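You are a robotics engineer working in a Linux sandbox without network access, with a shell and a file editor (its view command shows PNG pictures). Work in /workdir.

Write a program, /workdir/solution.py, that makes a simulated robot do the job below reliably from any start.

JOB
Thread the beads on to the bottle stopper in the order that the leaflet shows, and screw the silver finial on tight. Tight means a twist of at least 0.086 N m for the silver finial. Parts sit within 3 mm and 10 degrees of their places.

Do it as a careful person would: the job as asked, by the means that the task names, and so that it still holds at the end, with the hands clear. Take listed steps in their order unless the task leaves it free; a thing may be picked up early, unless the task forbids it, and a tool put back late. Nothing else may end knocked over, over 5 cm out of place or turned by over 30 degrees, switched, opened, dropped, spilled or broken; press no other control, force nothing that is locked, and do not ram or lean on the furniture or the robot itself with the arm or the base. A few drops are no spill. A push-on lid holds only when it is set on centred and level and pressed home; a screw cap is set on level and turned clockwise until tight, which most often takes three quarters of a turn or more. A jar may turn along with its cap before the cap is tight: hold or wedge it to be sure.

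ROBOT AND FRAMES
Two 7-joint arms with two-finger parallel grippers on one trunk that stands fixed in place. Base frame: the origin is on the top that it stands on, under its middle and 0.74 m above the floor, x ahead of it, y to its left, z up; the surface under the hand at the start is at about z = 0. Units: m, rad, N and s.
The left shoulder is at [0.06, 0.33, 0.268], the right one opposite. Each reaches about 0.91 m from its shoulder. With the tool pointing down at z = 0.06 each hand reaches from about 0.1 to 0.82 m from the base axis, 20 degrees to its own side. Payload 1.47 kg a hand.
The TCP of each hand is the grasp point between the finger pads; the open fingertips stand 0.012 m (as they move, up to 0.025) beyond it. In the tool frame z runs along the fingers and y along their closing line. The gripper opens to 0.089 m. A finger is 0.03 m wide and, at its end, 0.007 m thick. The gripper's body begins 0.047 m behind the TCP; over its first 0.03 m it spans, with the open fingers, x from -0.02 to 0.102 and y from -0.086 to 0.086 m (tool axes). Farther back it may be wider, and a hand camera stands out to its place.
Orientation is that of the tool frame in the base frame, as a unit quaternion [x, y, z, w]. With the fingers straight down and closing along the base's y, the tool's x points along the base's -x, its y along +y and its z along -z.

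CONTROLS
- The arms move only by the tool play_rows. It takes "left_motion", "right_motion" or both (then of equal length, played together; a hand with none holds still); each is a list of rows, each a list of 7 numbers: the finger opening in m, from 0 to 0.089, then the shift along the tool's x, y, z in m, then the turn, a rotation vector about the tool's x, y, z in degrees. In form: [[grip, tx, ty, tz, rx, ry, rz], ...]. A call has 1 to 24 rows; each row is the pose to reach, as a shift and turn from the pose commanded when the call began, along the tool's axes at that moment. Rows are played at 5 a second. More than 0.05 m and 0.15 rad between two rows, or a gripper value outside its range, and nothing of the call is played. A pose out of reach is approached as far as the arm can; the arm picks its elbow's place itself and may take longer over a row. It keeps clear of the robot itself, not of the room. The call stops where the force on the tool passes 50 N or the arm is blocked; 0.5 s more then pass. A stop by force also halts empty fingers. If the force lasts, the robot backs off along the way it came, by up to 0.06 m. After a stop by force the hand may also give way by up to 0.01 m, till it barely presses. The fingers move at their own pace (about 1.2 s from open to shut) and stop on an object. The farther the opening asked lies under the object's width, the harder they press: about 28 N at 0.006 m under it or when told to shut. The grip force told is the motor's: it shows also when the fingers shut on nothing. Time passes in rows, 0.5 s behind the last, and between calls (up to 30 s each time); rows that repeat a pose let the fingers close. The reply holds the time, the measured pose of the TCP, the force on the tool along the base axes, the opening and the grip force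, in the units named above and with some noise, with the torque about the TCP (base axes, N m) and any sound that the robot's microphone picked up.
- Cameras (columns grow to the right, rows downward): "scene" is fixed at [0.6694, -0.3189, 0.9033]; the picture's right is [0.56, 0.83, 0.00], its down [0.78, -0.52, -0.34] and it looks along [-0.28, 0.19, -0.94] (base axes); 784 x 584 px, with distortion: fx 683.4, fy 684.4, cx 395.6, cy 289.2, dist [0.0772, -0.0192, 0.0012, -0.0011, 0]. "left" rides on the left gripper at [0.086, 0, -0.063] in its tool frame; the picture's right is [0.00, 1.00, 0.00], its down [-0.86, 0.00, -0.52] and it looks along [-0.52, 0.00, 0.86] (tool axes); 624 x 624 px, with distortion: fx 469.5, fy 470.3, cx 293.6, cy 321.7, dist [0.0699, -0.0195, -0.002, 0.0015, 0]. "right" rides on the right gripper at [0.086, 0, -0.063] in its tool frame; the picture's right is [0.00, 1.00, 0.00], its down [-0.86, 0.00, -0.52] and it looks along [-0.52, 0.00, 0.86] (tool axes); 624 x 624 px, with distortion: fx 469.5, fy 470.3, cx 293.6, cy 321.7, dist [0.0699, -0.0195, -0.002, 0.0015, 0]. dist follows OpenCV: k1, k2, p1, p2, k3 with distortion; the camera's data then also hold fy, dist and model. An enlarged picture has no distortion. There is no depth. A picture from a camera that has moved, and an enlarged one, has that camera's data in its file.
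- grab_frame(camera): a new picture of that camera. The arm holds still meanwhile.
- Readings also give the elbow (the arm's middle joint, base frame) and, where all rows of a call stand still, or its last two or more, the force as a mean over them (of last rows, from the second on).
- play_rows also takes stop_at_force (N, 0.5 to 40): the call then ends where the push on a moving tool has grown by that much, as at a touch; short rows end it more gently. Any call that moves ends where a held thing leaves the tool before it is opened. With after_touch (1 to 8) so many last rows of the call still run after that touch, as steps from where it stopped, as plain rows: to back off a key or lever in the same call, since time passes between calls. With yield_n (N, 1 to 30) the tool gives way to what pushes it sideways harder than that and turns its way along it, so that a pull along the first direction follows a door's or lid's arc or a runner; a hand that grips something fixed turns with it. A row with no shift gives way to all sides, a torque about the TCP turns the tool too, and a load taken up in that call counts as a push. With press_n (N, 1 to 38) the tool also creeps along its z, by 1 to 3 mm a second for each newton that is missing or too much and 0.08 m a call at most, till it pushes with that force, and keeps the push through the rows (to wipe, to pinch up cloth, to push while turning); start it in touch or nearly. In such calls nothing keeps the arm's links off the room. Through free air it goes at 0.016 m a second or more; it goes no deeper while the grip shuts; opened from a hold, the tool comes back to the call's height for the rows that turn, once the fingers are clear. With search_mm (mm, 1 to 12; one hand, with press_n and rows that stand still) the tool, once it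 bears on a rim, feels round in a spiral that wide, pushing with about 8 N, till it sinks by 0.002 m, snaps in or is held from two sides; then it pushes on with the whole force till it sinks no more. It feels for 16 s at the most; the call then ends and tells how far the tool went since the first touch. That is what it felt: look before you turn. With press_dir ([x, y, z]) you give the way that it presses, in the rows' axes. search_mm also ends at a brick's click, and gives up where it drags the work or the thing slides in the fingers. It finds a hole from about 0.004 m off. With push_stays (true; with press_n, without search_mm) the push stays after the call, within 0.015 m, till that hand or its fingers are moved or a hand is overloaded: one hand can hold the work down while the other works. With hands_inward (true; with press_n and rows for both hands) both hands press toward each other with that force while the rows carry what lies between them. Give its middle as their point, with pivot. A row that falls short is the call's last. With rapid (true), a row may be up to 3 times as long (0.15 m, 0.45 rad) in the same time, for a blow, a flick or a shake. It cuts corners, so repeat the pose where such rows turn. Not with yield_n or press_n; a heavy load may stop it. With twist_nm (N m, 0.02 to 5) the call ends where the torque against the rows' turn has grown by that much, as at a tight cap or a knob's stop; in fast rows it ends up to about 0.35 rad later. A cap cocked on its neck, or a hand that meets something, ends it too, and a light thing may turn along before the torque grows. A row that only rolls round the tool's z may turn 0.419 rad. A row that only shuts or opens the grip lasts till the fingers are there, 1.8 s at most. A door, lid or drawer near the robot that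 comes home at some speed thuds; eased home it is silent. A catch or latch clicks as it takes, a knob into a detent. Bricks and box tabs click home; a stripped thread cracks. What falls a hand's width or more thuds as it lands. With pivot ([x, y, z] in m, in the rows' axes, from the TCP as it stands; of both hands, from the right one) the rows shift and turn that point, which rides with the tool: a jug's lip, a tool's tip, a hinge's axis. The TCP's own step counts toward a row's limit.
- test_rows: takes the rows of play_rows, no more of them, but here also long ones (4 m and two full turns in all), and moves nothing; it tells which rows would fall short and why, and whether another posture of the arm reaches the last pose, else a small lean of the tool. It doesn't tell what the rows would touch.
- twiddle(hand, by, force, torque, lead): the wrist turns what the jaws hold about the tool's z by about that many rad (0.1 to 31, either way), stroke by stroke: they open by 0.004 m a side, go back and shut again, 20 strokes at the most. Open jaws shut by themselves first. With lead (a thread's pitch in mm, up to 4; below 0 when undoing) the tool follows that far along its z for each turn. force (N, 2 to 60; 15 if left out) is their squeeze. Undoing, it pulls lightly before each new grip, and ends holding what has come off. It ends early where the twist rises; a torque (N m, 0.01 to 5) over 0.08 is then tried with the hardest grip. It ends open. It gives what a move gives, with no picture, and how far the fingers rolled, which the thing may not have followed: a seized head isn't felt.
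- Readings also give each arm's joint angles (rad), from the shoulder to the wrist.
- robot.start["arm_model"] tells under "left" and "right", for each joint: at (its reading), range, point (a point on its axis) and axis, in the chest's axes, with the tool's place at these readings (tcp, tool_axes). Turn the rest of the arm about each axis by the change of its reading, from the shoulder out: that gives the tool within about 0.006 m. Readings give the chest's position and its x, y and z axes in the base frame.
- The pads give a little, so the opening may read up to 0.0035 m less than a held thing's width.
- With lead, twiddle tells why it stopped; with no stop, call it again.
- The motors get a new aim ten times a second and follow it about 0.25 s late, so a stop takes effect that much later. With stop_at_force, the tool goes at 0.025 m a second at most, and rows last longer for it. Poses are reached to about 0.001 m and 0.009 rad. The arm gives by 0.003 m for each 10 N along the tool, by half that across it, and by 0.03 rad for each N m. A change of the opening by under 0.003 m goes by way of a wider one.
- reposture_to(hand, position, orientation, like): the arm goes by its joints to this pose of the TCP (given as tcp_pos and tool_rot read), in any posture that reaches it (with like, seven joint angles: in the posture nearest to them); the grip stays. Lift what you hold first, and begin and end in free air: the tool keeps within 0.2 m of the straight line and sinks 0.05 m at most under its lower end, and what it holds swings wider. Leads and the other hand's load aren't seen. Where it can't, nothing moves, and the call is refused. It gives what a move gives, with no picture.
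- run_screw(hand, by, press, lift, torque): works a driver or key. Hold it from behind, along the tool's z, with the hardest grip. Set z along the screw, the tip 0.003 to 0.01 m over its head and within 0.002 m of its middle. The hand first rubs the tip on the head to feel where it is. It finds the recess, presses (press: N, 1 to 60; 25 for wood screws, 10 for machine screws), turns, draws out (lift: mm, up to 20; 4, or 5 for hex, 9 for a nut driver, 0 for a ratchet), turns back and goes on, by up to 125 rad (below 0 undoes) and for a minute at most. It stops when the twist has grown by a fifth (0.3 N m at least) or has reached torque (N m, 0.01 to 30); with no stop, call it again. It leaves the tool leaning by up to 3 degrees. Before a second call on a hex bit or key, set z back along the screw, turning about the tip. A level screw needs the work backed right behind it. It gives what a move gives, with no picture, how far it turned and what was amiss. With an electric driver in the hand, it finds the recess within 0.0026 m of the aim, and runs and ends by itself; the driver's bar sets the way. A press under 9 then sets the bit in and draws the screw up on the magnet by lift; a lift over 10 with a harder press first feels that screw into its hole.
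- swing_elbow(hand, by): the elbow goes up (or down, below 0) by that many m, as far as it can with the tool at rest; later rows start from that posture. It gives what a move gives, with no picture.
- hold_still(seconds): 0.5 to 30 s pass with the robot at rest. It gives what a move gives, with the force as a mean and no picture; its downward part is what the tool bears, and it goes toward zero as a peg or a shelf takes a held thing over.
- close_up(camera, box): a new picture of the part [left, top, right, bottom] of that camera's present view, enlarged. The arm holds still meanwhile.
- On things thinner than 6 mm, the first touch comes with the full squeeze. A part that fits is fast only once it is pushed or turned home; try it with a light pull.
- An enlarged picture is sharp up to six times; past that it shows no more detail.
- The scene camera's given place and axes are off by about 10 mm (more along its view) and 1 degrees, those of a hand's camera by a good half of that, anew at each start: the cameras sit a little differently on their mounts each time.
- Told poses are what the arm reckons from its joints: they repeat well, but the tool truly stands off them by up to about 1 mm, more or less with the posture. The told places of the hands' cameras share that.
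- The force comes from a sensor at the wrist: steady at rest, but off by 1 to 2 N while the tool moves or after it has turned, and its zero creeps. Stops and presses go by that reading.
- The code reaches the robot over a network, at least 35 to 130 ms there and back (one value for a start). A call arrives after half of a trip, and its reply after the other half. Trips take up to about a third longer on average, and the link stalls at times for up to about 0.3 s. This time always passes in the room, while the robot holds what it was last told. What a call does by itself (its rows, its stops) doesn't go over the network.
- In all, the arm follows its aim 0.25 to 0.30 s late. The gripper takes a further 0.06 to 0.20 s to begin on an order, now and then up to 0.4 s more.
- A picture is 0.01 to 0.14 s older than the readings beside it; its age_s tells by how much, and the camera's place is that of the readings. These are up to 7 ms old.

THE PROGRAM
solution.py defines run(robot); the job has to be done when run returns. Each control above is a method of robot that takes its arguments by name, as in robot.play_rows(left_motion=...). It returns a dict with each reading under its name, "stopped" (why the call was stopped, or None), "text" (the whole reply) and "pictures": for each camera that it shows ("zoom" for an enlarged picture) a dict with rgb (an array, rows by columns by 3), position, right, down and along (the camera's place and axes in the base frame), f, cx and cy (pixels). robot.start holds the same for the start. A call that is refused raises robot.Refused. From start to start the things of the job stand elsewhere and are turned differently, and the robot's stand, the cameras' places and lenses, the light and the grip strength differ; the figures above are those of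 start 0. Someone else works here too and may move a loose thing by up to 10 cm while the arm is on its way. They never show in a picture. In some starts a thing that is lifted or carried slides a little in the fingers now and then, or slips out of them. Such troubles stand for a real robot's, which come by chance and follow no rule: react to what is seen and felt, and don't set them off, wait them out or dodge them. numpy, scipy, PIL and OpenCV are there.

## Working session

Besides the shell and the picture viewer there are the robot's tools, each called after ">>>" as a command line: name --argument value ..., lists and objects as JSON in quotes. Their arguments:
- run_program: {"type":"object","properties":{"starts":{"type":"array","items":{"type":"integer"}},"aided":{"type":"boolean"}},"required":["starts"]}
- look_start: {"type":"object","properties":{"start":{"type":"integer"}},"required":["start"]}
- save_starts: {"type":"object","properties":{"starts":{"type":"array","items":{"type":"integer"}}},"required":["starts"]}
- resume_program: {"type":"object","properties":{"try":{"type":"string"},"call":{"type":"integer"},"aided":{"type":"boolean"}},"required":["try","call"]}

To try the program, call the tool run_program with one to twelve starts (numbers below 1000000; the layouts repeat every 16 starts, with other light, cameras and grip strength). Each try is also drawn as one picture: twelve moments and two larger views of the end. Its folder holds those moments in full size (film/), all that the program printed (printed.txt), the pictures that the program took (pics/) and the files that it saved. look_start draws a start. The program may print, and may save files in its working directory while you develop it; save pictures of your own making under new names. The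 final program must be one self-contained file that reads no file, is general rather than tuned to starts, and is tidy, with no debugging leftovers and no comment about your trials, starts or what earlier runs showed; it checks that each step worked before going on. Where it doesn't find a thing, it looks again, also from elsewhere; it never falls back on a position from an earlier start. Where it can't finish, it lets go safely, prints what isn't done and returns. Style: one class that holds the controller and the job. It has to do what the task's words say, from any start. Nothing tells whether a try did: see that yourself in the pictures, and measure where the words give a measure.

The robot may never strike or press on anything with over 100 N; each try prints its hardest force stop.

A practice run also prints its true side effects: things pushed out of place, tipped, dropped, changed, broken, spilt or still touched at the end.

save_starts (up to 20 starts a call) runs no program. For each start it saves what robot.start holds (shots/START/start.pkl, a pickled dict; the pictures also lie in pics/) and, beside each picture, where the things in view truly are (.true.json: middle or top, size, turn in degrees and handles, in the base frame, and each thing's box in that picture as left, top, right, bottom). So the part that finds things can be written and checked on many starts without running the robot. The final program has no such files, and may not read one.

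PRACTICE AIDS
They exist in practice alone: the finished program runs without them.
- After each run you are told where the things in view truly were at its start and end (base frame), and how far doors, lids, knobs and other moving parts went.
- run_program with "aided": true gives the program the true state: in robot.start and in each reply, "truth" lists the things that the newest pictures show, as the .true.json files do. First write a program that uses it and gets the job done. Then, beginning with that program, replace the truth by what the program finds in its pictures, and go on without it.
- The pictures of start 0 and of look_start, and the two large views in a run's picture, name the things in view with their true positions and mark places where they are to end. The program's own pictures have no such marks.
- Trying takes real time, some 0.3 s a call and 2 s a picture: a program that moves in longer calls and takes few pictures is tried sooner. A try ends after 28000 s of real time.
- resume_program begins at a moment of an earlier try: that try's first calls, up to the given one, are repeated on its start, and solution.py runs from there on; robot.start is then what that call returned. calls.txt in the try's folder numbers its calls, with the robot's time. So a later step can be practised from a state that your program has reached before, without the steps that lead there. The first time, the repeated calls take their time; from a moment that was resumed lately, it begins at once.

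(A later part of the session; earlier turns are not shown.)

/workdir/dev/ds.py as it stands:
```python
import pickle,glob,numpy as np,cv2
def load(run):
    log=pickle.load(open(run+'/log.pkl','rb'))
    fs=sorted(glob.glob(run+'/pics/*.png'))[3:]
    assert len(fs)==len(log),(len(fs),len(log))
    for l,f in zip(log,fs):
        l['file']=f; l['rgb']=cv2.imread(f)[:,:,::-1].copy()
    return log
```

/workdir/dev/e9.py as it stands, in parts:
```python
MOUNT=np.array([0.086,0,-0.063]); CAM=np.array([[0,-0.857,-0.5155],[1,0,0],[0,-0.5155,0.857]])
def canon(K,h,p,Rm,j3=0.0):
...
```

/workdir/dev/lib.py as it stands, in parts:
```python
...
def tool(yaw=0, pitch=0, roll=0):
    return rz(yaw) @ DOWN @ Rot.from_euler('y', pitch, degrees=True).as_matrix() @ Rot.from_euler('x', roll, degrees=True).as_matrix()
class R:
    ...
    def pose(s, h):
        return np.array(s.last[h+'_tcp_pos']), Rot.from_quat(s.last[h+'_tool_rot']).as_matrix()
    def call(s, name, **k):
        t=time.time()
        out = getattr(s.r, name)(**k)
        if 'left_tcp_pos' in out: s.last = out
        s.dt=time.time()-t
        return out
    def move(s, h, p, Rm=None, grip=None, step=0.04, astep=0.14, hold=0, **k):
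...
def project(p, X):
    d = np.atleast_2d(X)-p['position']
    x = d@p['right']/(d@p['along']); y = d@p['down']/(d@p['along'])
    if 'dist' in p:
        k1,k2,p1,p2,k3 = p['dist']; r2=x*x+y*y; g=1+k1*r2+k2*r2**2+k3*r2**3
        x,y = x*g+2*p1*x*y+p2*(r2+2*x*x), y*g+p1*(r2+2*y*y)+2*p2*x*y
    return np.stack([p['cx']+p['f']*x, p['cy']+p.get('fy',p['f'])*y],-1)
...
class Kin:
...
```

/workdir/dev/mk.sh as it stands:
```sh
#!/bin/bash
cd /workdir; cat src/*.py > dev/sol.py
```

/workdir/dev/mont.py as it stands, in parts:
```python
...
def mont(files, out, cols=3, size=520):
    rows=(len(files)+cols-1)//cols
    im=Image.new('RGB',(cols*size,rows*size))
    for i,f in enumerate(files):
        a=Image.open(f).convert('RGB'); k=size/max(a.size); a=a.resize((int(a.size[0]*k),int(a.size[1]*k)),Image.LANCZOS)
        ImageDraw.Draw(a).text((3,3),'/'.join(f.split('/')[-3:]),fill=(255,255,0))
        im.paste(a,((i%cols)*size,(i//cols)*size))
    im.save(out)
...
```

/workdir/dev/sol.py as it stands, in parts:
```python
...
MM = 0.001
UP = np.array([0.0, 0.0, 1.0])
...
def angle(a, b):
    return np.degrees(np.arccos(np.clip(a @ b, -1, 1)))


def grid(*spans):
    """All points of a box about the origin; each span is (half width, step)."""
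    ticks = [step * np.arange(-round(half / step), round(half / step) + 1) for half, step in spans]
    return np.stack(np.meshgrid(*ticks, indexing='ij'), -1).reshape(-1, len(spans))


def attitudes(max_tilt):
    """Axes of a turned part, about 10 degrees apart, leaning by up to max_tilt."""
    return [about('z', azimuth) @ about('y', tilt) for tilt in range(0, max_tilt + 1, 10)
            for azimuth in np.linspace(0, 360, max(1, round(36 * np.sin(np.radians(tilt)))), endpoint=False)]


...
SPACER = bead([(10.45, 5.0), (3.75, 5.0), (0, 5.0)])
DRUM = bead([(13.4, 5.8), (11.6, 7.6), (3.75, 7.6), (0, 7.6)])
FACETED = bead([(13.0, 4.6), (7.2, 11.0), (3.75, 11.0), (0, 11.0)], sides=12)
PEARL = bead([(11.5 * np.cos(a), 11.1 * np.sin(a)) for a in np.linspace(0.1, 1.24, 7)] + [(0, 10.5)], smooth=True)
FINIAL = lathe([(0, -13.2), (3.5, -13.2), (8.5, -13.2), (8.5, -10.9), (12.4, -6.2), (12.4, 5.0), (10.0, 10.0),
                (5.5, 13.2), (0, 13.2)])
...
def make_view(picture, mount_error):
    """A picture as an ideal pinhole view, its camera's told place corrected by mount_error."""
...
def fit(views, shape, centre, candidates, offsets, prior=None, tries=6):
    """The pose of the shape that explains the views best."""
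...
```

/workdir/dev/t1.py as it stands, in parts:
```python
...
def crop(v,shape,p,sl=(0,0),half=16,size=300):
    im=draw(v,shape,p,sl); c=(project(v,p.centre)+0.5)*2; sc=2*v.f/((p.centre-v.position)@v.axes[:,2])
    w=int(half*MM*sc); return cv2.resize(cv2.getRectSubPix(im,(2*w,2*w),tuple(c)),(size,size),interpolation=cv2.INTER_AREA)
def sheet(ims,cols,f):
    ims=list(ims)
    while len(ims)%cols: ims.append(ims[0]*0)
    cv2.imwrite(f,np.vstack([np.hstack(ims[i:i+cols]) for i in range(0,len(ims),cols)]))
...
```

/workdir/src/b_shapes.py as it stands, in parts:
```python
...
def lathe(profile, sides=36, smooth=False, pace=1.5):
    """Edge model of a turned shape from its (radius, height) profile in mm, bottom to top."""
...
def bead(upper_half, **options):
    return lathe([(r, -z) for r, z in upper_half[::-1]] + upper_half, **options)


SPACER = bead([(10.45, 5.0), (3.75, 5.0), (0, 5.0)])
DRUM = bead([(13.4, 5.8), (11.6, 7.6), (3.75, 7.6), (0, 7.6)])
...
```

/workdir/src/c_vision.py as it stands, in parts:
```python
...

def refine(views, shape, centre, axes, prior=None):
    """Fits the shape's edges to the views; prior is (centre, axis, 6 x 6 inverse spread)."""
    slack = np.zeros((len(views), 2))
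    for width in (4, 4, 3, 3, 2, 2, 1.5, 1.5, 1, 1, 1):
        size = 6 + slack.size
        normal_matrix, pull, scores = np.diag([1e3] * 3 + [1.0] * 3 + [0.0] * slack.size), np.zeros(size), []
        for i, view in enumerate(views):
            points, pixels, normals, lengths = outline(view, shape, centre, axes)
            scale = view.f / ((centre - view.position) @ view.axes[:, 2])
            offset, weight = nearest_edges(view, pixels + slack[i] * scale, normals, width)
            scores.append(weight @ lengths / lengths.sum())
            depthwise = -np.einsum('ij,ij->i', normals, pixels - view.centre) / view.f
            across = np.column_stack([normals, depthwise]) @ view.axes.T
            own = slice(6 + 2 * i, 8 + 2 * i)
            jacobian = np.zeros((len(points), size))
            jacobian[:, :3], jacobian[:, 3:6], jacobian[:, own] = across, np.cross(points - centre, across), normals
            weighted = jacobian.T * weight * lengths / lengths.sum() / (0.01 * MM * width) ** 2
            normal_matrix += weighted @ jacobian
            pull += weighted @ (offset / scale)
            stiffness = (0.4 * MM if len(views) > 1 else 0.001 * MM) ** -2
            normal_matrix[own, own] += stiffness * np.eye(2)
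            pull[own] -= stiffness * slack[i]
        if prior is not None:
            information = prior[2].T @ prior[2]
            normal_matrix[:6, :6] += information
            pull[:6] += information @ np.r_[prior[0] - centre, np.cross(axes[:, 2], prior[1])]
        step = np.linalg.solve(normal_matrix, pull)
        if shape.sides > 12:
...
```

View /workdir/pics/m1.png

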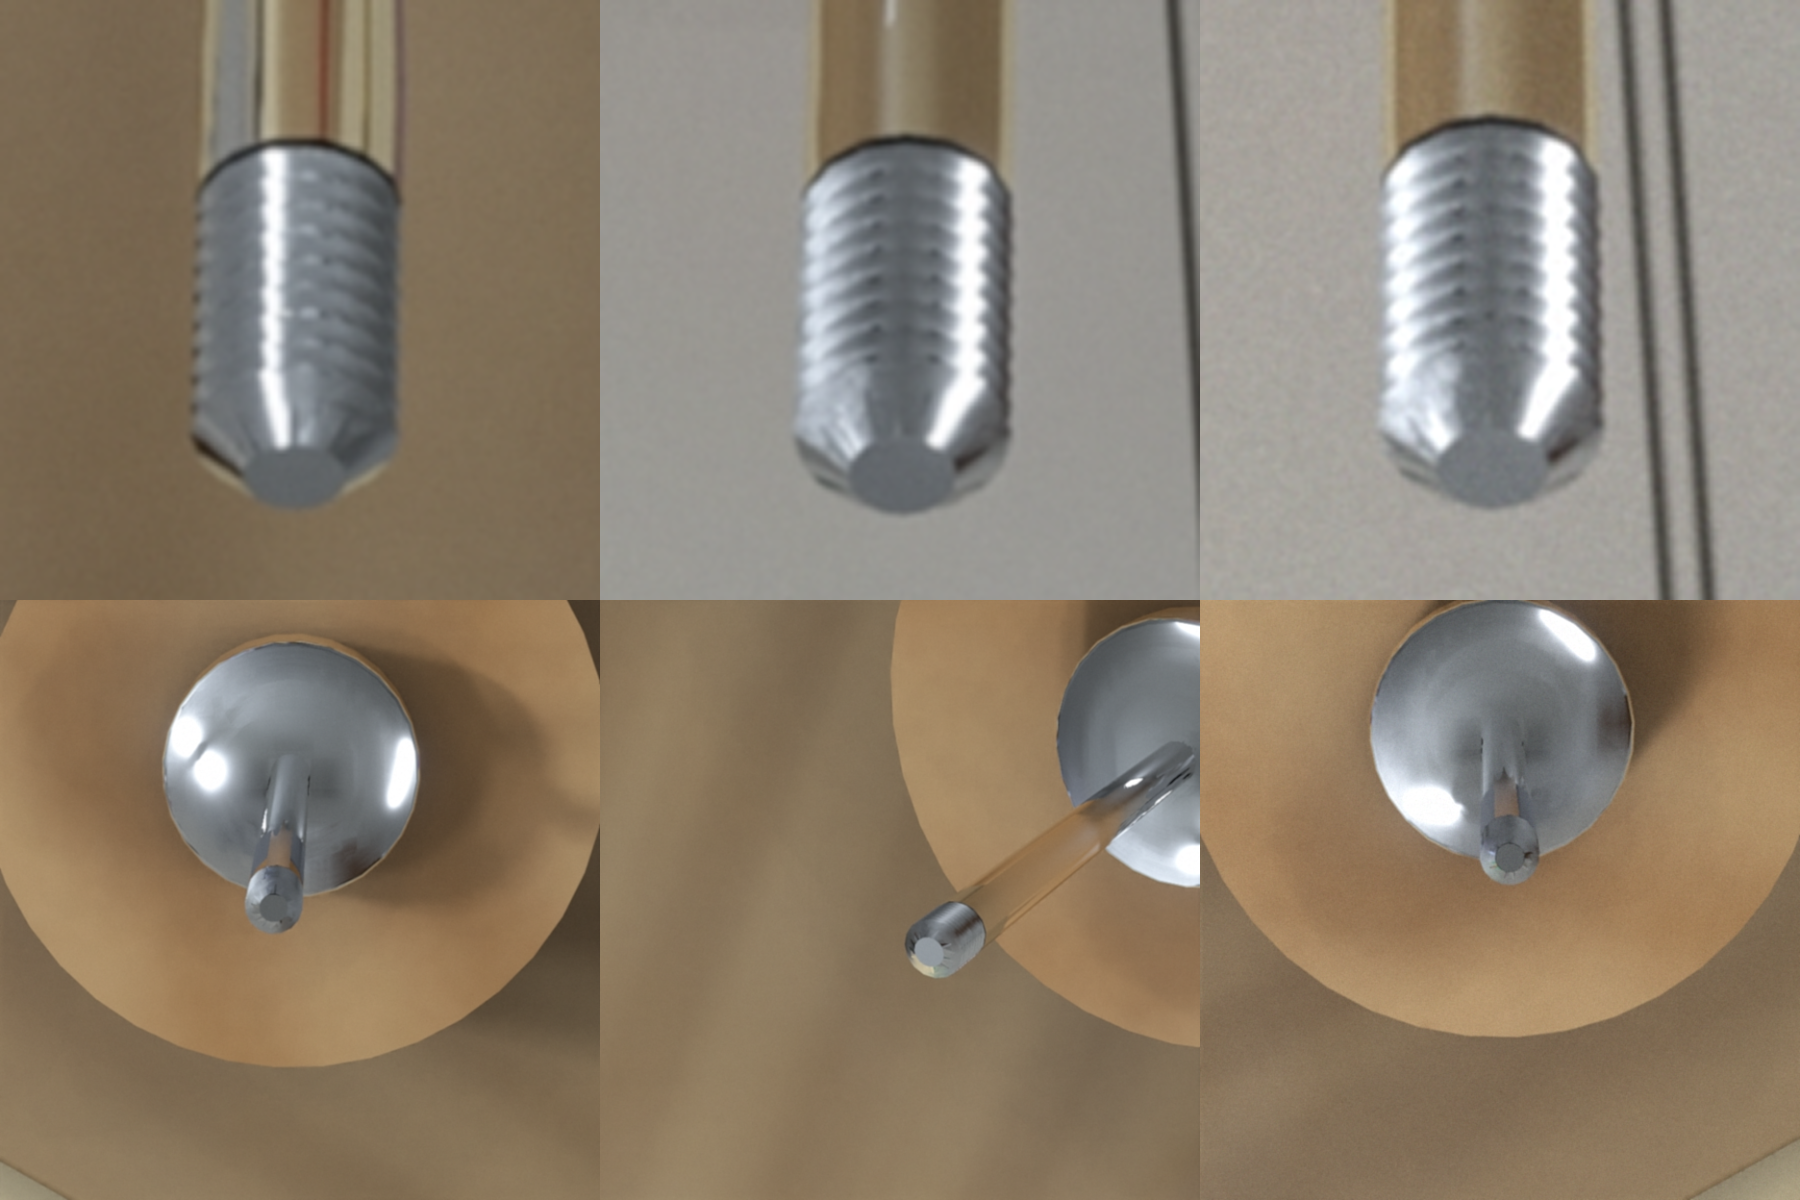

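```bash
cd /workdir && python dev/t2.py
```

```text
100 right t [ 2.49 -0.61 -8.98] r [ 0.12 -0.22 -0.33] tip [-0.35  1.03  0.05] res [0.2  7.1  0.02 0.27 0.14 0.37 0.16 0.17]
100 left t [-0.46  1.75 -2.62] r [-0.15 -0.02 -0.07] tip [-0.62  0.35 -0.06] res [0.08 0.02 0.05 0.12 0.04 0.1  0.12 0.12]
103 right t [-0.9   1.89  2.36] r [-0.2   0.23 -0.47] tip [0.91 1.5  0.28] res [0.1  0.26 0.12 0.1  0.29 0.31 0.31 0.41]
103 left t [-0.8   5.98 -5.57] r [ 0.05 -0.28  0.38] tip [-0.43  0.59  0.04] res [25.23  0.1   0.13  0.1   0.13  0.18  0.11  0.16]
97 right t [5.17 5.28 7.07] r [ 0.43 -0.37 -0.38] tip [ 0.07 -1.1   0.1 ] res [0.31 0.06 0.14 0.19 0.2  0.18 0.25 0.16]
97 left t [-4.43  3.27  1.9 ] r [-0.27  0.03  0.25] tip [ 0.19 -0.19 -0.  ] res [0.07 0.17 0.22 0.15 0.12 0.15 0.18 0.28]
111 right t [-1.6   3.19 -2.79] r [-0.07 -0.29 -0.06] tip [-0.78  0.9   0.15] res [0.2  5.22 0.06 0.15 0.31 0.24 0.04 0.11]
111 left t [ -0.97  -2.63 -11.85] r [-0.5   0.24  0.34] tip [-1.19  0.24 -0.14] res [ 0.23 22.24  0.22  0.14  0.1   0.13  0.08  0.26]
```

```bash
cd /workdir && cat > dev/t3.py <<'EOF'
from t1 import *
import pickle,sol
cal=pickle.load(open('dev/cal.pkl','rb'))
SH={'gold0':SPACER,'gold1':SPACER,'teal':FACETED,'white':PEARL,'pink':DRUM,'silver':FINIAL}
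def sets():
  for s in (100,103,97,111):
    L=load('runs/013_start%d'%s)
    for k in SH:
      ls=[l for l in L if l['tag']==k]
      if ls: yield s,k,[make_view(l,cal[s,l['cam']]) for l in ls],ls[-1]['T'][k]
if __name__=='__main__':
  ims=[];P=[]
  for s,k,vs,T in sets():
      c=np.array(T['centre']); t=time.time()
      p=fit(vs,SH[k],c+[0.004,-0.003,0.003],attitudes(180 if k=='silver' else 90),grid((0.01,0.001),(0.01,0.001),(0.012,0.001)))
      print(s,k,(p.centre-c)*1000,'tilt %.1f (%s)'%(angle(p.axis,UP),T['tilt']),np.array(p.scores),'slack %.2f'%(np.abs(p.slack).max()*1000),'%.1fs'%(time.time()-t))
      ims+=[crop(v,SH[k],p,sl,size=210) for v,sl in zip(vs,p.slack)]+[np.zeros((210,210,3),np.uint8)]*(3-len(vs)); P.append(p)
  sheet(ims,9,'pics/m1.png'); pickle.dump(P,open('dev/poses.pkl','wb'))
EOF
python dev/t3.py
```

```text
100 gold0 [-0.54  0.08 -2.56] tilt 1.3 (0) [0.54 0.56 0.54] slack 1.19 0.3s
100 gold1 [ 0.75  1.97 -3.22] tilt 1.2 (0) [0.58 0.56 0.6 ] slack 1.56 0.3s
100 teal [0.36 1.05 1.65] tilt 0.3 (0) [0.7  0.67 0.62] slack 0.96 1.2s
100 white [ 2.8   6.37 13.19] tilt 0.6 (0) [0.68 0.76 0.69] slack 5.50 0.3s
100 pink [-1.52  1.09 -2.13] tilt 33.8 (34) [0.58 0.61] slack 0.71 0.2s
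100 silver [-1.47  1.23 -1.42] tilt 116.5 (119) [0.46 0.38 0.59] slack 1.21 0.6s
103 gold0 [ 0.19 -0.01 -3.42] tilt 2.1 (0) [0.57 0.61 0.52] slack 1.30 0.3s
103 gold1 [ 0.89  0.84 -1.71] tilt 1.0 (0) [0.59 0.58 0.54] slack 0.47 0.3s
103 teal [-1.05 -0.11  2.24] tilt 0.0 (180) [0.65 0.65 0.65] slack 0.64 1.2s
103 white [ 4.52  5.96 12.78] tilt 0.4 (0) [0.57 0.71 0.64] slack 5.30 0.3s
103 pink [ 0.92  1.62 -0.13] tilt 0.2 (0) [0.71 0.68 0.64] slack 0.31 0.3s
103 silver [-0.21  1.42 -0.66] tilt 86.5 (90) [0.55 0.47 0.51] slack 1.14 0.5s
97 gold0 [-0.64 -1.87 -3.08] tilt 1.7 (0) [0.52 0.54 0.53] slack 1.03 0.3s
97 gold1 [ 0.97  0.53 -3.95] tilt 2.5 (0) [0.56 0.6  0.59] slack 1.36 0.3s
97 teal [ 0.6 -1.3  2.8] tilt 90.5 (90) [0.65 0.64 0.69] slack 1.58 1.4s
97 white [0.06 0.32 6.25] tilt 1.8 (0) [0.46 0.35 0.48] slack 4.43 0.3s
97 pink [ 0.25 -0.24 -0.21] tilt 0.2 (0) [0.7  0.75 0.68] slack 0.46 0.3s
97 silver [0.5  1.42 3.03] tilt 2.2 (0) [0.52 0.54 0.47] slack 2.00 0.8s
111 gold0 [-1.64  0.97 -3.87] tilt 0.9 (0) [0.56 0.57 0.52] slack 0.87 0.3s
111 gold1 [-1.62  0.82 -0.23] tilt 36.8 (37) [0.47 0.55 0.87] slack 0.53 0.3s
111 teal [-0.72 -0.74  1.54] tilt 0.1 (0) [0.66 0.64 0.6 ] slack 1.29 1.3s
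111 white [ 1.9  -5.14 12.12] tilt 0.6 (0) [0.63 0.76 0.63] slack 5.79 0.3s
111 pink [-0.61  1.17  0.35] tilt 0.5 (0) [0.66 0.62 0.65] slack 0.58 0.3s
111 silver [-0.56 -1.15  2.32] tilt 2.2 (0) [0.5  0.54 0.45] slack 1.81 0.6s
```

View /workdir/pics/m1.png

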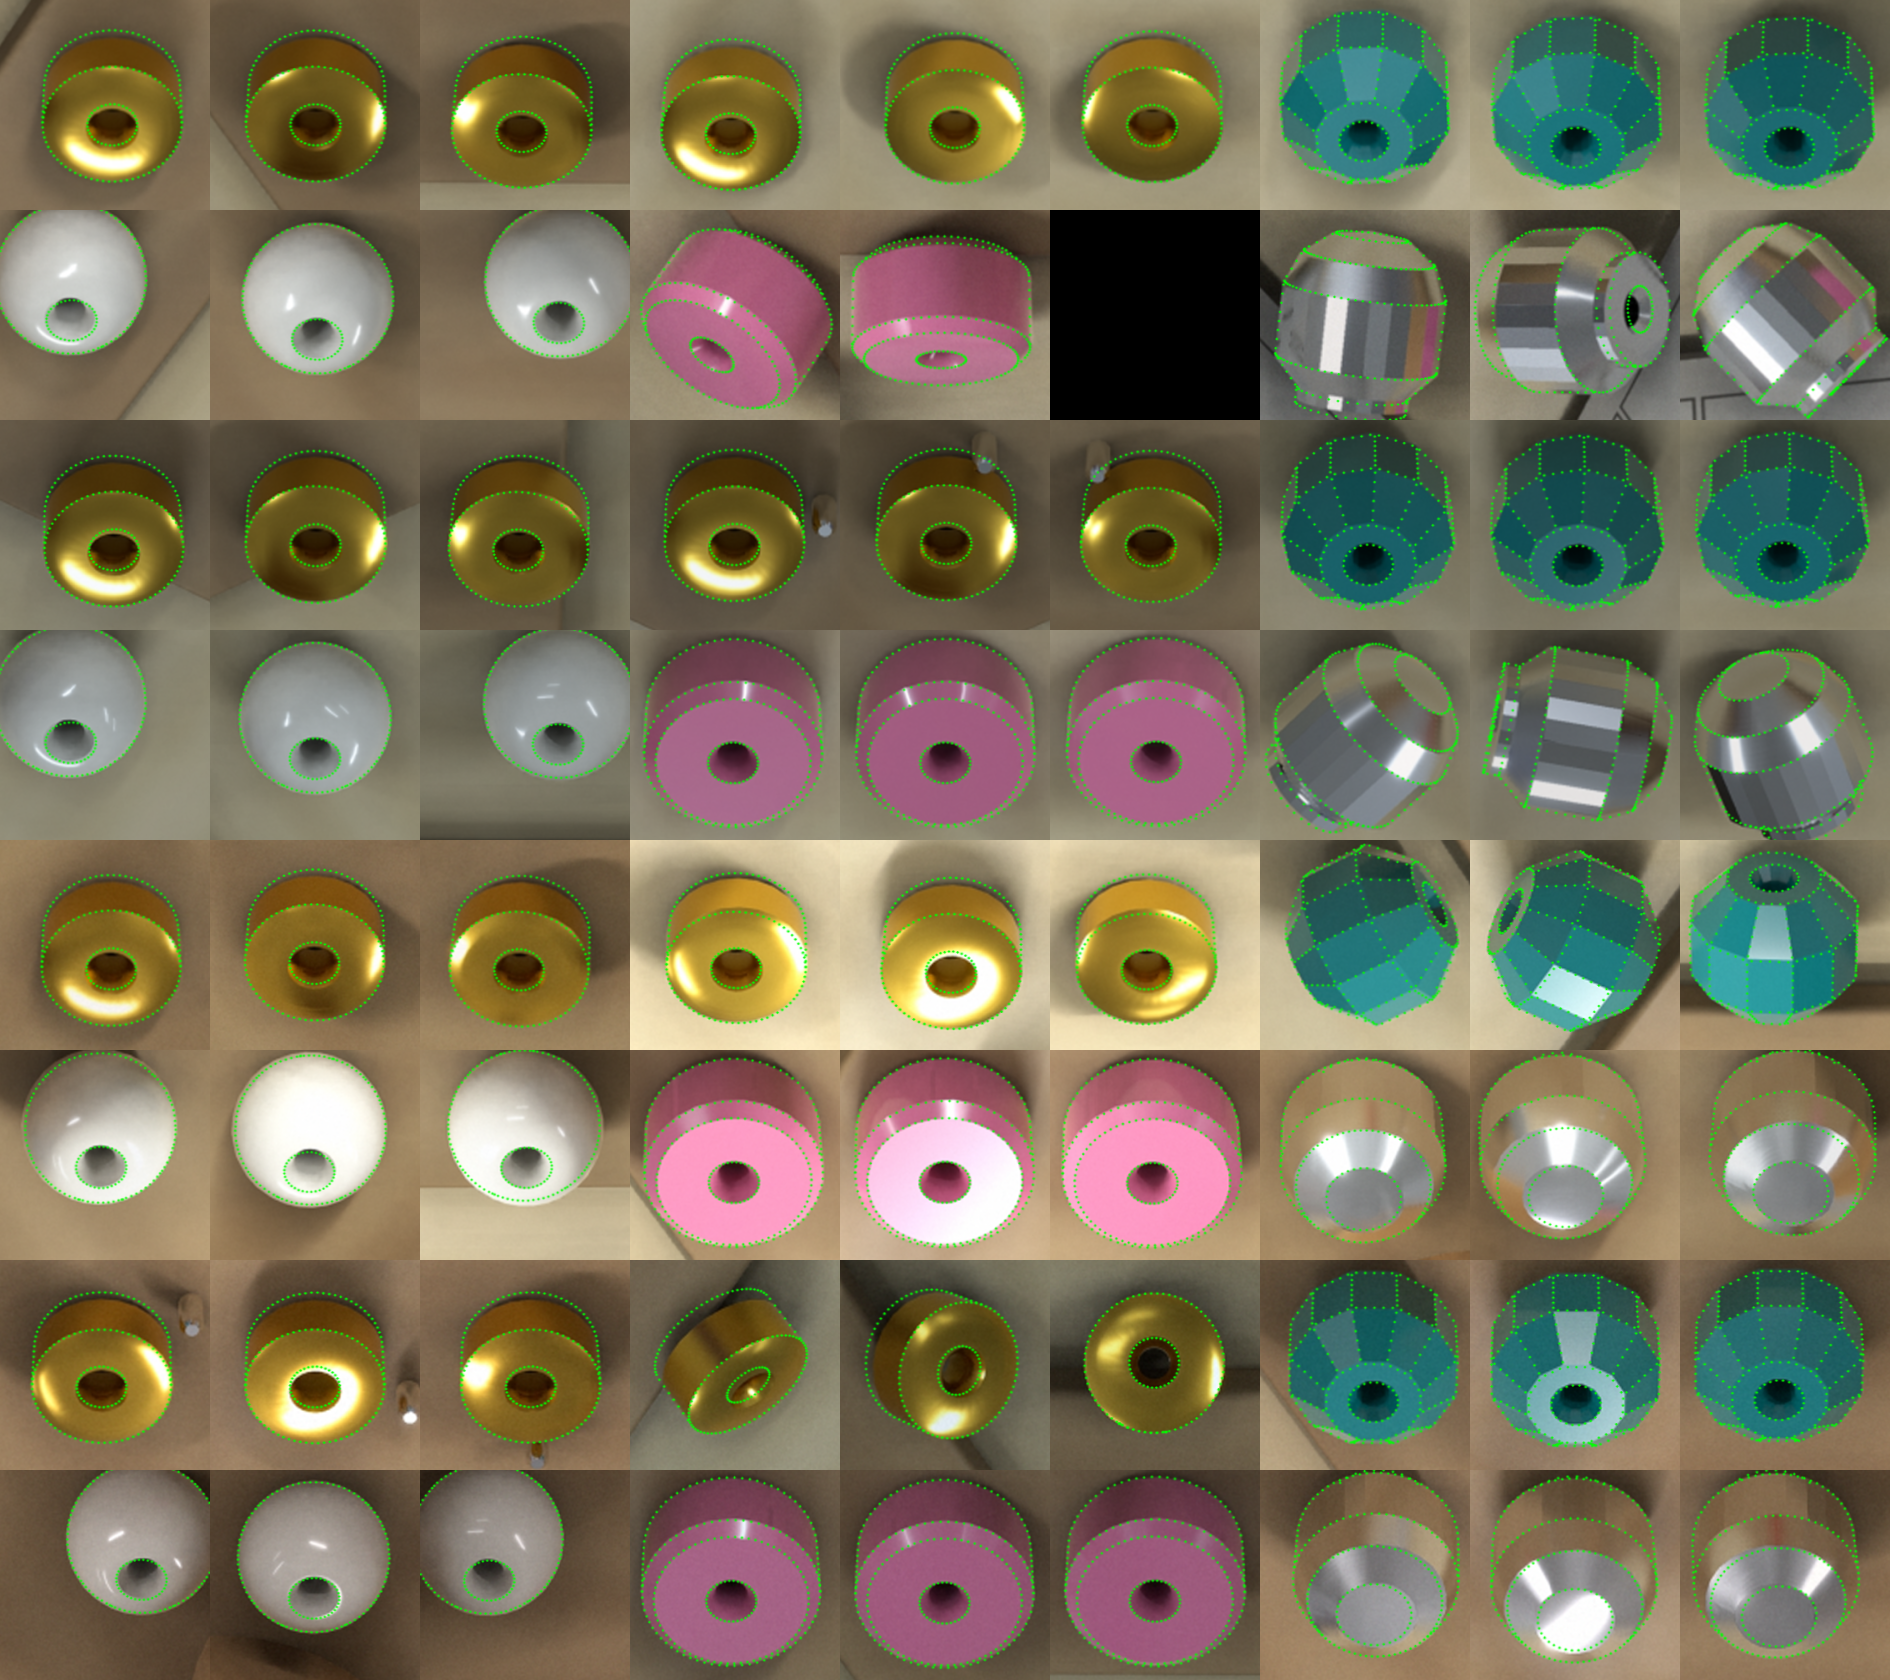

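```bash
cd /workdir && python - <<'EOF'
import re
s=open('src/c_vision.py').read()
s=s.replace("def refine(views, shape, centre, axes, prior=None):","def refine(views, shape, centre, axes, prior=None, widths=(4, 4, 3, 3, 2, 2, 1.5, 1.5, 1, 1, 1)):")
s=s.replace("    for width in (4, 4, 3, 3, 2, 2, 1.5, 1.5, 1, 1, 1):","    for width in widths:")
s=s.replace("(0.01 * MM * width) ** 2","(0.05 * MM) ** 2").replace("0.4 * MM if len(views)","0.3 * MM if len(views)")
open('src/c_vision.py','w').write(s)
EOF
dev/mk.sh; cat > dev/t4.py <<'EOF'
from t3 import *
P=pickle.load(open('dev/poses.pkl','rb')); S=list(sets())
M={'gold':(lambda a:bead([(a[0],a[1]),(a[2],a[3]),(a[4],a[3]),(0,a[3])],smooth=False),[10.45,4.0,9.4,5.0,3.85]),
 'pink':(lambda a:bead([(a[0],a[1]),(a[2],a[3]),(a[4],a[3]),(0,a[3])]),[13.4,5.8,11.6,7.6,3.75]),
 'teal':(lambda a:bead([(a[0],a[1]),(a[2],a[3]),(a[4],a[3]),(0,a[3])],sides=12),[13.0,4.6,7.2,11,3.75]),
 'white':(lambda a:bead([(a[0]*np.cos(t),a[1]*np.sin(t)) for t in np.linspace(0.1,np.arccos(a[2]/a[0]),7)]+[(0,a[1]*np.sqrt(1-(a[2]/a[0])**2))],smooth=True),[11.8,11.3,3.8]),
 'silver':(lambda a:lathe([(0,-a[0]),(a[1],-a[0]),(a[2],-a[0]),(a[2],a[3]),(a[4],a[5]),(a[4],a[6]),(a[7],a[8]),(a[9],a[0]),(0,a[0])]),[13.2,3.5,8.5,-10.9,12.4,-6.2,5,10,10,5.5])}
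for name in sys.argv[1:]:
    mk,a=M[name]; a=np.array(a,float)
    items=[[vs,refine(vs,mk(a),np.array(T['centre']) if name=='white' else p.centre,p.axes),T] for (s,k,vs,T),p in zip(S,P) if k.startswith(name)]
    def sc(a,keep=False):
        sh=mk(a); tot=[]
        for it in items:
            p=refine(it[0],sh,it[1].centre,it[1].axes,widths=(3,2,1,1,1)); tot.append(p.score)
            if keep: it[1]=p
        return np.mean(tot)
    best=sc(a,True)
    for st in (0.4,0.3,0.2,0.2,0.1,0.1,0.05,0.05):
        for i in range(len(a)):
            for sg in (1,-1):
                while True:
                    b=a.copy(); b[i]+=sg*st; v=sc(b)
                    if v>best+1e-4: a=b; best=v
                    else: break
        best=sc(a,True)
    print(name,a,'%.3f'%best)
    for vs,p,T in items: print('   ',(p.centre-T['centre'])*1000,'%.1f %s'%(angle(p.axis,UP),T['tilt']),np.array(p.scores),'%.2f'%(np.abs(p.slack).max()*1000))
EOF
(python dev/t4.py gold pink white > /tmp/a.txt &  python dev/t4.py teal silver > /tmp/b.txt; wait); cat /tmp/a.txt /tmp/b.txt
```

```text
gold [10.5   3.7   9.75  5.    3.85] 0.673
    [-0.09  0.87  0.25] 0.7 0 [0.67 0.69 0.68] 0.50
    [-0.5   1.74  0.29] 0.5 0 [0.67 0.68 0.7 ] 0.60
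    [1.08 1.03 0.04] 0.4 0 [0.74 0.7  0.67] 0.19
    [ 1.03  1.13 -0.08] 0.2 0 [0.75 0.66 0.67] 0.25
    [ 0.   -0.98  0.03] 0.2 0 [0.68 0.67 0.66] 0.28
    [ 0.09 -0.49 -0.39] 0.6 0 [0.7  0.69 0.71] 0.30
    [-1.4   0.27 -1.36] 0.5 0 [0.67 0.66 0.66] 0.25
    [-1.49  0.84 -0.08] 37.8 37 [0.54 0.64 0.59] 0.12
pink [13.5  5.5 11.5  7.6  3.8] 0.727
    [-0.82  1.34 -0.9 ] 34.2 34 [0.65 0.71] 0.45
    [ 0.91  1.36 -0.61] 0.4 0 [0.77 0.76 0.73] 0.06
    [ 0.33 -0.09 -0.49] 0.2 0 [0.76 0.81 0.75] 0.26
    [-0.88  0.9  -0.34] 0.1 0 [0.74 0.68 0.7 ] 0.18
white [12.1  11.75  3.8 ] 0.794
    [-0.29  0.91 -0.11] 1.2 0 [0.78 0.82 0.81] 0.31
    [ 1.39  0.66 -0.14] 1.2 0 [0.77 0.83 0.8 ] 0.19
    [ 0.06 -0.22 -0.92] 0.6 0 [0.77 0.76 0.78] 0.46
    [-1.46  0.59 -1.74] 1.6 0 [0.78 0.84 0.78] 0.11
teal [13.    5.    7.5  11.    3.85] 0.754
    [0.16 0.57 0.36] 0.3 0 [0.79 0.75 0.7 ] 0.51
    [-1.4   0.31  0.88] 0.1 180 [0.75 0.76 0.74] 0.30
    [-0.22 -0.04 -0.44] 90.1 90 [0.77 0.77 0.79] 0.25
    [-1.37  0.28 -1.15] 0.1 0 [0.76 0.76 0.69] 0.22
silver [ 12.8    3.4    8.6  -10.6   12.5   -6.7    4.3   10.5    9.3    5.95] 0.622
    [-0.2   0.63  0.18] 118.5 119 [0.34 0.61 0.62] 0.42
    [-0.35  0.74  0.83] 89.8 90 [0.62 0.55 0.63] 0.35
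    [-0.47 -0.17 -0.68] 0.3 0 [0.67 0.73 0.65] 0.35
    [-1.53  0.37 -1.22] 0.2 0 [0.69 0.7  0.65] 0.15
```

```bash
cd /workdir && python - <<'EOF'
s=open('src/b_shapes.py').read()
s=s[:s.index('SPACER =')]+'''SPACER = bead([(10.5, 3.8), (9.7, 5.0), (3.85, 5.0), (0, 5.0)])
DRUM = bead([(13.5, 5.5), (11.5, 7.6), (3.8, 7.6), (0, 7.6)])
FACETED = bead([(13.0, 5.0), (7.5, 11.0), (3.85, 11.0), (0, 11.0)], sides=12)
PEARL = bead([(12.1 * np.cos(a), 11.75 * np.sin(a)) for a in np.linspace(0.1, 1.25, 7)] + [(0, 11.15)], smooth=True)
FINIAL = lathe([(0, -12.8), (3.4, -12.8), (8.6, -12.8), (8.6, -10.6), (12.5, -6.7), (12.5, 4.3), (10.5, 9.3),
                (5.95, 12.8), (0, 12.8)])
ROD_TIP = lathe([(2.0, -8.0), (2.0, -7.0), (2.0, -1.2), (1.0, 0), (0, 0)], sides=24, smooth=True, pace=0.5)
'''
open('src/b_shapes.py','w').write(s)
EOF
cat > dev/e10.py <<'EOF'
def run(robot):
    r=R(robot); K={h:Kin(robot.start,h) for h in('left','right')}; log=[]; T={}
    def note(out):
        for t in out['truth']:
            k=t['name'].split()[0]
            if k=='gold': k+=str(int(np.linalg.norm(np.array(t['centre'])-T['gold0']['centre'])>0.02)) if 'gold0' in T else '0'
            T[k]=t
    def go(h,p,Rm):
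        q=canon(K[h],h,np.array(p),Rm)
        if q is None: print('unreach',h,p); return False
        try: out=r.call('reposture_to',hand=h,position=[float(x) for x in p],orientation=list(Rot.from_matrix(Rm).as_quat()),like=list(q))
        except robot.Refused as e: print('refused',e); return False
        if out['stopped']: print(h,np.array(p),q,out['stopped'])
        return True
    def pic(cam,tag,at=None,half=None):
        if at is None: out=r.call('grab_frame',camera=cam); p=out['pictures'][cam]
        else:
            tp,Rm=r.pose(cam); c=dict(robot.start['pictures'][cam]); A=Rm@CAM
            c.update(position=tp+Rm@MOUNT,right=A[:,0],down=A[:,1],along=A[:,2])
            uv=project(c,at)[0]; w=max(52,c['f']*half/((at-c['position'])@c['along'])); uv=np.clip(uv,w,624-w)
            out=r.call('close_up',camera=cam,box=[uv[0]-w,uv[1]-w,uv[0]+w,uv[1]+w]); p=out['pictures']['zoom']
        if at is None: note(out)
        log.append(dict(cam=cam,tag=tag,T=dict(T),read={k:v for k,v in r.last.items() if k not in('pictures','text')},**{k:v for k,v in p.items() if k!='rgb'}))
    def aim(at,Rm,u,v,z):
        ray=Rm@CAM@[u,v,1]; off=Rm@MOUNT
        return at+ray*(z+off[2]-at[2])/ray[2]-off
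    note(robot.start)
    PARK={'left':[0.33,0.5,0.33],'right':[0.33,-0.5,0.33]}
    go('right',PARK['right'],tool(180))
    for h,sg in(('left',1),('right',-1)):
        if go(h,[0.38,sg*0.17,0.38],tool(0,15)): pic(h,'near')
        if go(h,[0.46,sg*0.17,0.39],tool(180,20)): pic(h,'far')
        if go(h,[0.43,sg*0.1,0.34],tool(180,-28)): pic(h,'leaf')
        tipp=np.array(T['bottle']['centre']); tipp[2]=0.158; top=tipp*[1,1,0]+[0,0,0.06]
        for yaw,pitch,u,v,z in((180,0,0,0,0.33),(180,0,0,0.1,0.24),(260,0,-0.25,-0.2,0.24),(200,0,0.28,-0.1,0.24),(120,22,0,0.1,0.24),(90,0,-0.25,0.05,0.24),(30,0,0.25,-0.2,0.24)):
            Rm=tool(sg*yaw,pitch)
            if go(h,aim(tipp,Rm,u,v,z),Rm): pic(h,'stand',top,0.06); pic(h,'rod',tipp,0.025)
        go(h,PARK[h],tool(180))
    pic('scene','scene')
    if abs(T['white']['centre'][0]-0.396)<0.002:
        go('right',[0.45,-0.22,0.30],tool(-90,90+31))
        for yaw in (90,180):
            go('left',[0.45,0.15,0.30],tool(yaw))
            for g in (0.045,0.025):
                r.move('left',r.pose('left')[0],grip=g,hold=8); pic('right','hand')
    pickle.dump(log,open('log.pkl','wb'))
EOF
(cat dev/lib.py; sed -n '1,/^def run/p' dev/e9.py | sed '$d'; cat dev/e10.py) > solution.py; python -c "import ast;ast.parse(open('/workdir/solution.py').read())"
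```

```text
(no output)
```

>>> run_program --starts '[32,33,34,35,36,37,38,39]' --aided true

```text
start 32: the program ran to its end; ended at 75 s after 69 calls; force stops 0; side effects: none; picture: runs/014_start32/film.png
truly, at the start (base frame, m): gold spacer bead middle [0.392, -0.325, 0.005], turned 166.0 degrees; teal faceted bead middle [0.351, 0.074, 0.019], turned -80.0 degrees; white pearl bead middle [0.396, -0.235, 0.019], turned 55.0 degrees; pink drum bead middle [0.523, -0.081, 0.016], turned -9.0 degrees; gold spacer bead middle [0.331, -0.097, 0.013], turned 28.0 degrees; silver finial middle [0.472, -0.05, 0.021], turned 58.0 degrees; bottle stopper middle [0.395, -0.06, 0.085], turned 90.0 degrees; red pearl bead middle [0.475, 0.085, 0.019], turned 90.0 degrees; bead board middle [0.425, -0.06, 0.029], turned 90.0 degrees; purple faceted bead middle [0.475, -0.205, 0.019], turned 90.0 degrees; stopper leaflet middle [0.181, -0.005, 0.133], turned 87.0 degrees
truly, at the end (base frame, m): gold spacer bead middle [0.392, -0.325, 0.005], turned 166.0 degrees; teal faceted bead middle [0.351, 0.074, 0.019], turned -80.0 degrees; white pearl bead middle [0.396, -0.235, 0.019], turned 55.0 degrees; pink drum bead middle [0.523, -0.081, 0.016], turned -9.0 degrees; gold spacer bead middle [0.331, -0.097, 0.013], turned 28.0 degrees; silver finial middle [0.472, -0.05, 0.021], turned 58.0 degrees; red pearl bead middle [0.475, 0.085, 0.019], turned 90.0 degrees; bottle stopper middle [0.395, -0.06, 0.085], turned 90.0 degrees; bead board middle [0.425, -0.06, 0.029], turned 90.0 degrees; stopper leaflet middle [0.192, -0.007, 0.133], turned 90.0 degrees
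refused it found no way there; nothing moved

start 33: the program ran to its end; ended at 54 s after 58 calls; force stops 0; side effects: none; picture: runs/014_start33/film.png
truly, at the start (base frame, m): gold spacer bead middle [0.395, -0.025, 0.013], turned 59.0 degrees; teal faceted bead middle [0.543, 0.153, 0.013], turned -90.0 degrees; white pearl bead middle [0.345, 0.163, 0.019], turned -44.0 degrees; pink drum bead middle [0.506, 0.096, 0.016], turned 159.0 degrees; gold spacer bead middle [0.579, 0.116, 0.005], turned -47.0 degrees; silver finial middle [0.408, 0.155, 0.021], turned 60.0 degrees; stopper leaflet middle [0.198, -0.032, 0.133], turned 90.0 degrees; red pearl bead middle [0.475, 0.235, 0.019], turned 90.0 degrees; bottle stopper middle [0.395, 0.09, 0.085], turned 90.0 degrees; purple faceted bead middle [0.475, -0.055, 0.019], turned 90.0 degrees; bead board middle [0.425, 0.09, 0.029], turned 90.0 degrees
truly, at the end (base frame, m): gold spacer bead middle [0.395, -0.025, 0.013], turned 59.0 degrees; teal faceted bead middle [0.543, 0.153, 0.013], turned -90.0 degrees; white pearl bead middle [0.345, 0.163, 0.019], turned -44.0 degrees; pink drum bead middle [0.506, 0.096, 0.016], turned 159.0 degrees; gold spacer bead middle [0.579, 0.116, 0.005], turned -47.0 degrees; silver finial middle [0.408, 0.155, 0.021], turned 60.0 degrees; red pearl bead middle [0.475, 0.235, 0.019], turned 90.0 degrees

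start 34: the program ran to its end; ended at 54 s after 58 calls; force stops 0; side effects: none; picture: runs/014_start34/film.png
truly, at the start (base frame, m): gold spacer bead middle [0.439, 0.005, 0.013], turned 160.0 degrees; teal faceted bead middle [0.523, -0.139, 0.019], turned 46.0 degrees; white pearl bead middle [0.363, -0.075, 0.019], turned 130.0 degrees; pink drum bead middle [0.566, 0.116, 0.008], turned -2.0 degrees; gold spacer bead middle [0.566, -0.027, 0.005], turned -137.0 degrees; silver finial middle [0.329, 0.053, 0.021], turned 29.0 degrees; bottle stopper middle [0.395, -0.01, 0.085], turned 90.0 degrees; stopper leaflet middle [0.184, 0.02, 0.133], turned 90.0 degrees; red pearl bead middle [0.475, 0.135, 0.019], turned 90.0 degrees; bead board middle [0.425, -0.01, 0.029], turned 90.0 degrees; purple faceted bead middle [0.475, -0.155, 0.019], turned 90.0 degrees
truly, at the end (base frame, m): gold spacer bead middle [0.439, 0.005, 0.013], turned 160.0 degrees; teal faceted bead middle [0.523, -0.139, 0.019], turned 46.0 degrees; white pearl bead middle [0.363, -0.075, 0.019], turned 130.0 degrees; pink drum bead middle [0.566, 0.116, 0.008], turned -2.0 degrees; gold spacer bead middle [0.566, -0.027, 0.005], turned -137.0 degrees; silver finial middle [0.329, 0.053, 0.021], turned 29.0 degrees

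start 35: the program ran to its end; ended at 53 s after 58 calls; force stops 0; side effects: none; picture: runs/014_start35/film.png
truly, at the start (base frame, m): gold spacer bead middle [0.505, 0.041, 0.013], turned 174.0 degrees; teal faceted bead middle [0.479, -0.02, 0.019], turned 13.0 degrees; white pearl bead middle [0.346, -0.136, 0.019], turned -156.0 degrees; pink drum bead middle [0.424, -0.14, 0.016], turned 53.0 degrees; gold spacer bead middle [0.556, 0.094, 0.005], turned 40.0 degrees; silver finial middle [0.469, 0.255, 0.013], turned -84.0 degrees; red pearl bead middle [0.475, 0.135, 0.019], turned 90.0 degrees; bottle stopper middle [0.395, -0.01, 0.085], turned 90.0 degrees; stopper leaflet middle [0.171, 0.045, 0.133], turned 88.0 degrees; purple faceted bead middle [0.475, -0.155, 0.019], turned 90.0 degrees; bead board middle [0.425, -0.01, 0.029], turned 90.0 degrees
truly, at the end (base frame, m): gold spacer bead middle [0.505, 0.041, 0.013], turned 174.0 degrees; teal faceted bead middle [0.479, -0.02, 0.019], turned 13.0 degrees; white pearl bead middle [0.346, -0.136, 0.019], turned -156.0 degrees; pink drum bead middle [0.424, -0.14, 0.016], turned 53.0 degrees; gold spacer bead middle [0.556, 0.094, 0.005], turned 40.0 degrees; silver finial middle [0.469, 0.255, 0.013], turned -84.0 degrees

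start 36: the program ran to its end; ended at 57 s after 58 calls; force stops 0; side effects: none; picture: runs/014_start36/film.png
truly, at the start (base frame, m): gold spacer bead middle [0.342, -0.225, 0.013], turned -119.0 degrees; teal faceted bead middle [0.568, -0.219, 0.011], turned -42.0 degrees; white pearl bead middle [0.499, -0.021, 0.019], turned -51.0 degrees; pink drum bead middle [0.318, 0.001, 0.013], turned -62.0 degrees; gold spacer bead middle [0.566, -0.031, 0.005], turned -95.0 degrees; silver finial middle [0.271, 0.048, 0.013], turned -54.0 degrees; bottle stopper middle [0.395, -0.06, 0.085], turned 90.0 degrees; red pearl bead middle [0.475, 0.085, 0.019], turned 90.0 degrees; purple faceted bead middle [0.475, -0.205, 0.019], turned 90.0 degrees; stopper leaflet middle [0.164, -0.03, 0.133], turned 91.0 degrees; bead board middle [0.425, -0.06, 0.029], turned 90.0 degrees
truly, at the end (base frame, m): gold spacer bead middle [0.342, -0.225, 0.013], turned -119.0 degrees; teal faceted bead middle [0.568, -0.219, 0.011], turned -42.0 degrees; white pearl bead middle [0.499, -0.021, 0.019], turned -51.0 degrees; pink drum bead middle [0.318, 0.001, 0.013], turned -62.0 degrees; gold spacer bead middle [0.566, -0.031, 0.005], turned -95.0 degrees; silver finial middle [0.285, 0.044, 0.013], turned -55.0 degrees

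start 37: the program ran to its end; ended at 55 s after 58 calls; force stops 0; side effects: none; picture: runs/014_start37/film.png
truly, at the start (base frame, m): gold spacer bead middle [0.486, -0.048, 0.013], turned 157.0 degrees; teal faceted bead middle [0.568, 0.022, 0.011], turned 19.0 degrees; white pearl bead middle [0.493, 0.037, 0.019], turned -87.0 degrees; pink drum bead middle [0.4, -0.228, 0.012], turned 9.0 degrees; gold spacer bead middle [0.541, -0.122, 0.005], turned -96.0 degrees; silver finial middle [0.389, 0.134, 0.021], turned -103.0 degrees; purple faceted bead middle [0.475, -0.155, 0.019], turned 90.0 degrees; bottle stopper middle [0.395, -0.01, 0.085], turned 90.0 degrees; red pearl bead middle [0.475, 0.135, 0.019], turned 90.0 degrees; stopper leaflet middle [0.181, -0.007, 0.133], turned 85.0 degrees; bead board middle [0.425, -0.01, 0.029], turned 90.0 degrees
truly, at the end (base frame, m): gold spacer bead middle [0.486, -0.048, 0.013], turned 157.0 degrees; teal faceted bead middle [0.568, 0.022, 0.011], turned 19.0 degrees; white pearl bead middle [0.493, 0.037, 0.019], turned -87.0 degrees; pink drum bead middle [0.4, -0.228, 0.012], turned 9.0 degrees; gold spacer bead middle [0.541, -0.122, 0.005], turned -96.0 degrees; silver finial middle [0.389, 0.134, 0.021], turned -103.0 degrees

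start 38: the program ran to its end; ended at 57 s after 58 calls; force stops 0; side effects: none; picture: runs/014_start38/film.png
truly, at the start (base frame, m): gold spacer bead middle [0.469, 0.085, 0.013], turned 48.0 degrees; teal faceted bead middle [0.346, -0.027, 0.019], turned -77.0 degrees; white pearl bead middle [0.495, -0.164, 0.011], turned -64.0 degrees; pink drum bead middle [0.395, -0.038, 0.016], turned 33.0 degrees; gold spacer bead middle [0.574, 0.243, 0.005], turned -137.0 degrees; silver finial middle [0.515, 0.083, 0.021], turned 172.0 degrees; red pearl bead middle [0.475, 0.235, 0.019], turned 90.0 degrees; bottle stopper middle [0.395, 0.09, 0.085], turned 90.0 degrees; stopper leaflet middle [0.193, -0.013, 0.133], turned 95.0 degrees; bead board middle [0.425, 0.09, 0.029], turned 90.0 degrees; purple faceted bead middle [0.475, -0.055, 0.019], turned 90.0 degrees
truly, at the end (base frame, m): gold spacer bead middle [0.469, 0.085, 0.013], turned 48.0 degrees; teal faceted bead middle [0.346, -0.027, 0.019], turned -77.0 degrees; white pearl bead middle [0.495, -0.164, 0.011], turned -64.0 degrees; pink drum bead middle [0.395, -0.038, 0.016], turned 33.0 degrees; gold spacer bead middle [0.574, 0.243, 0.005], turned -137.0 degrees; silver finial middle [0.515, 0.083, 0.021], turned 172.0 degrees; red pearl bead middle [0.475, 0.235, 0.019], turned 90.0 degrees

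start 39: the program ran to its end; ended at 58 s after 58 calls; force stops 0; side effects: none; picture: runs/014_start39/film.png
truly, at the start (base frame, m): gold spacer bead middle [0.502, -0.213, 0.013], turned -88.0 degrees; teal faceted bead middle [0.574, 0.176, 0.011], turned 55.0 degrees; white pearl bead middle [0.56, -0.162, 0.011], turned -11.0 degrees; pink drum bead middle [0.393, -0.286, 0.008], turned 163.0 degrees; gold spacer bead middle [0.409, -0.193, 0.013], turned -2.0 degrees; silver finial middle [0.58, 0.092, 0.012], turned 108.0 degrees; stopper leaflet middle [0.185, 0.043, 0.133], turned 95.0 degrees; bottle stopper middle [0.395, -0.01, 0.085], turned 90.0 degrees; purple faceted bead middle [0.475, -0.155, 0.019], turned 90.0 degrees; bead board middle [0.425, -0.01, 0.029], turned 90.0 degrees; red pearl bead middle [0.475, 0.135, 0.019], turned 90.0 degrees
truly, at the end (base frame, m): gold spacer bead middle [0.502, -0.213, 0.013], turned -88.0 degrees; teal faceted bead middle [0.574, 0.176, 0.011], turned 55.0 degrees; white pearl bead middle [0.56, -0.162, 0.011], turned -11.0 degrees; pink drum bead middle [0.393, -0.286, 0.008], turned 163.0 degrees; gold spacer bead middle [0.409, -0.193, 0.013], turned -2.0 degrees; silver finial middle [0.58, 0.092, 0.012], turned 108.0 degrees
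```

```bash
cd /workdir && sed -i 's/    if abs(T\[.white.\].*/    if 0:/' solution.py && tail -14 runs/014_start32/calls.txt | cut -c1-150; python -c "
import sys; sys.path.insert(0,'dev')
from ds import *; from mont import mont
L=load('runs/014_start32')
import glob
mont([l['file'] for l in L if l['tag']=='hand']+sorted(glob.glob('runs/014_start32/film/*'))[-5:-3],'pics/m1.png',3,600)
"
```

```text
55 54.1 s close_up
56 54.2 s close_up
57 56.9 s reposture_to
58 57.0 s grab_frame
59 59.3 s reposture_to
60 63.0 s play_rows
61 63.2 s grab_frame
62 66.0 s play_rows
63 66.1 s grab_frame
64 68.7 s reposture_to
65 71.8 s play_rows
66 71.9 s grab_frame
67 74.7 s play_rows
68 74.8 s grab_frame
```

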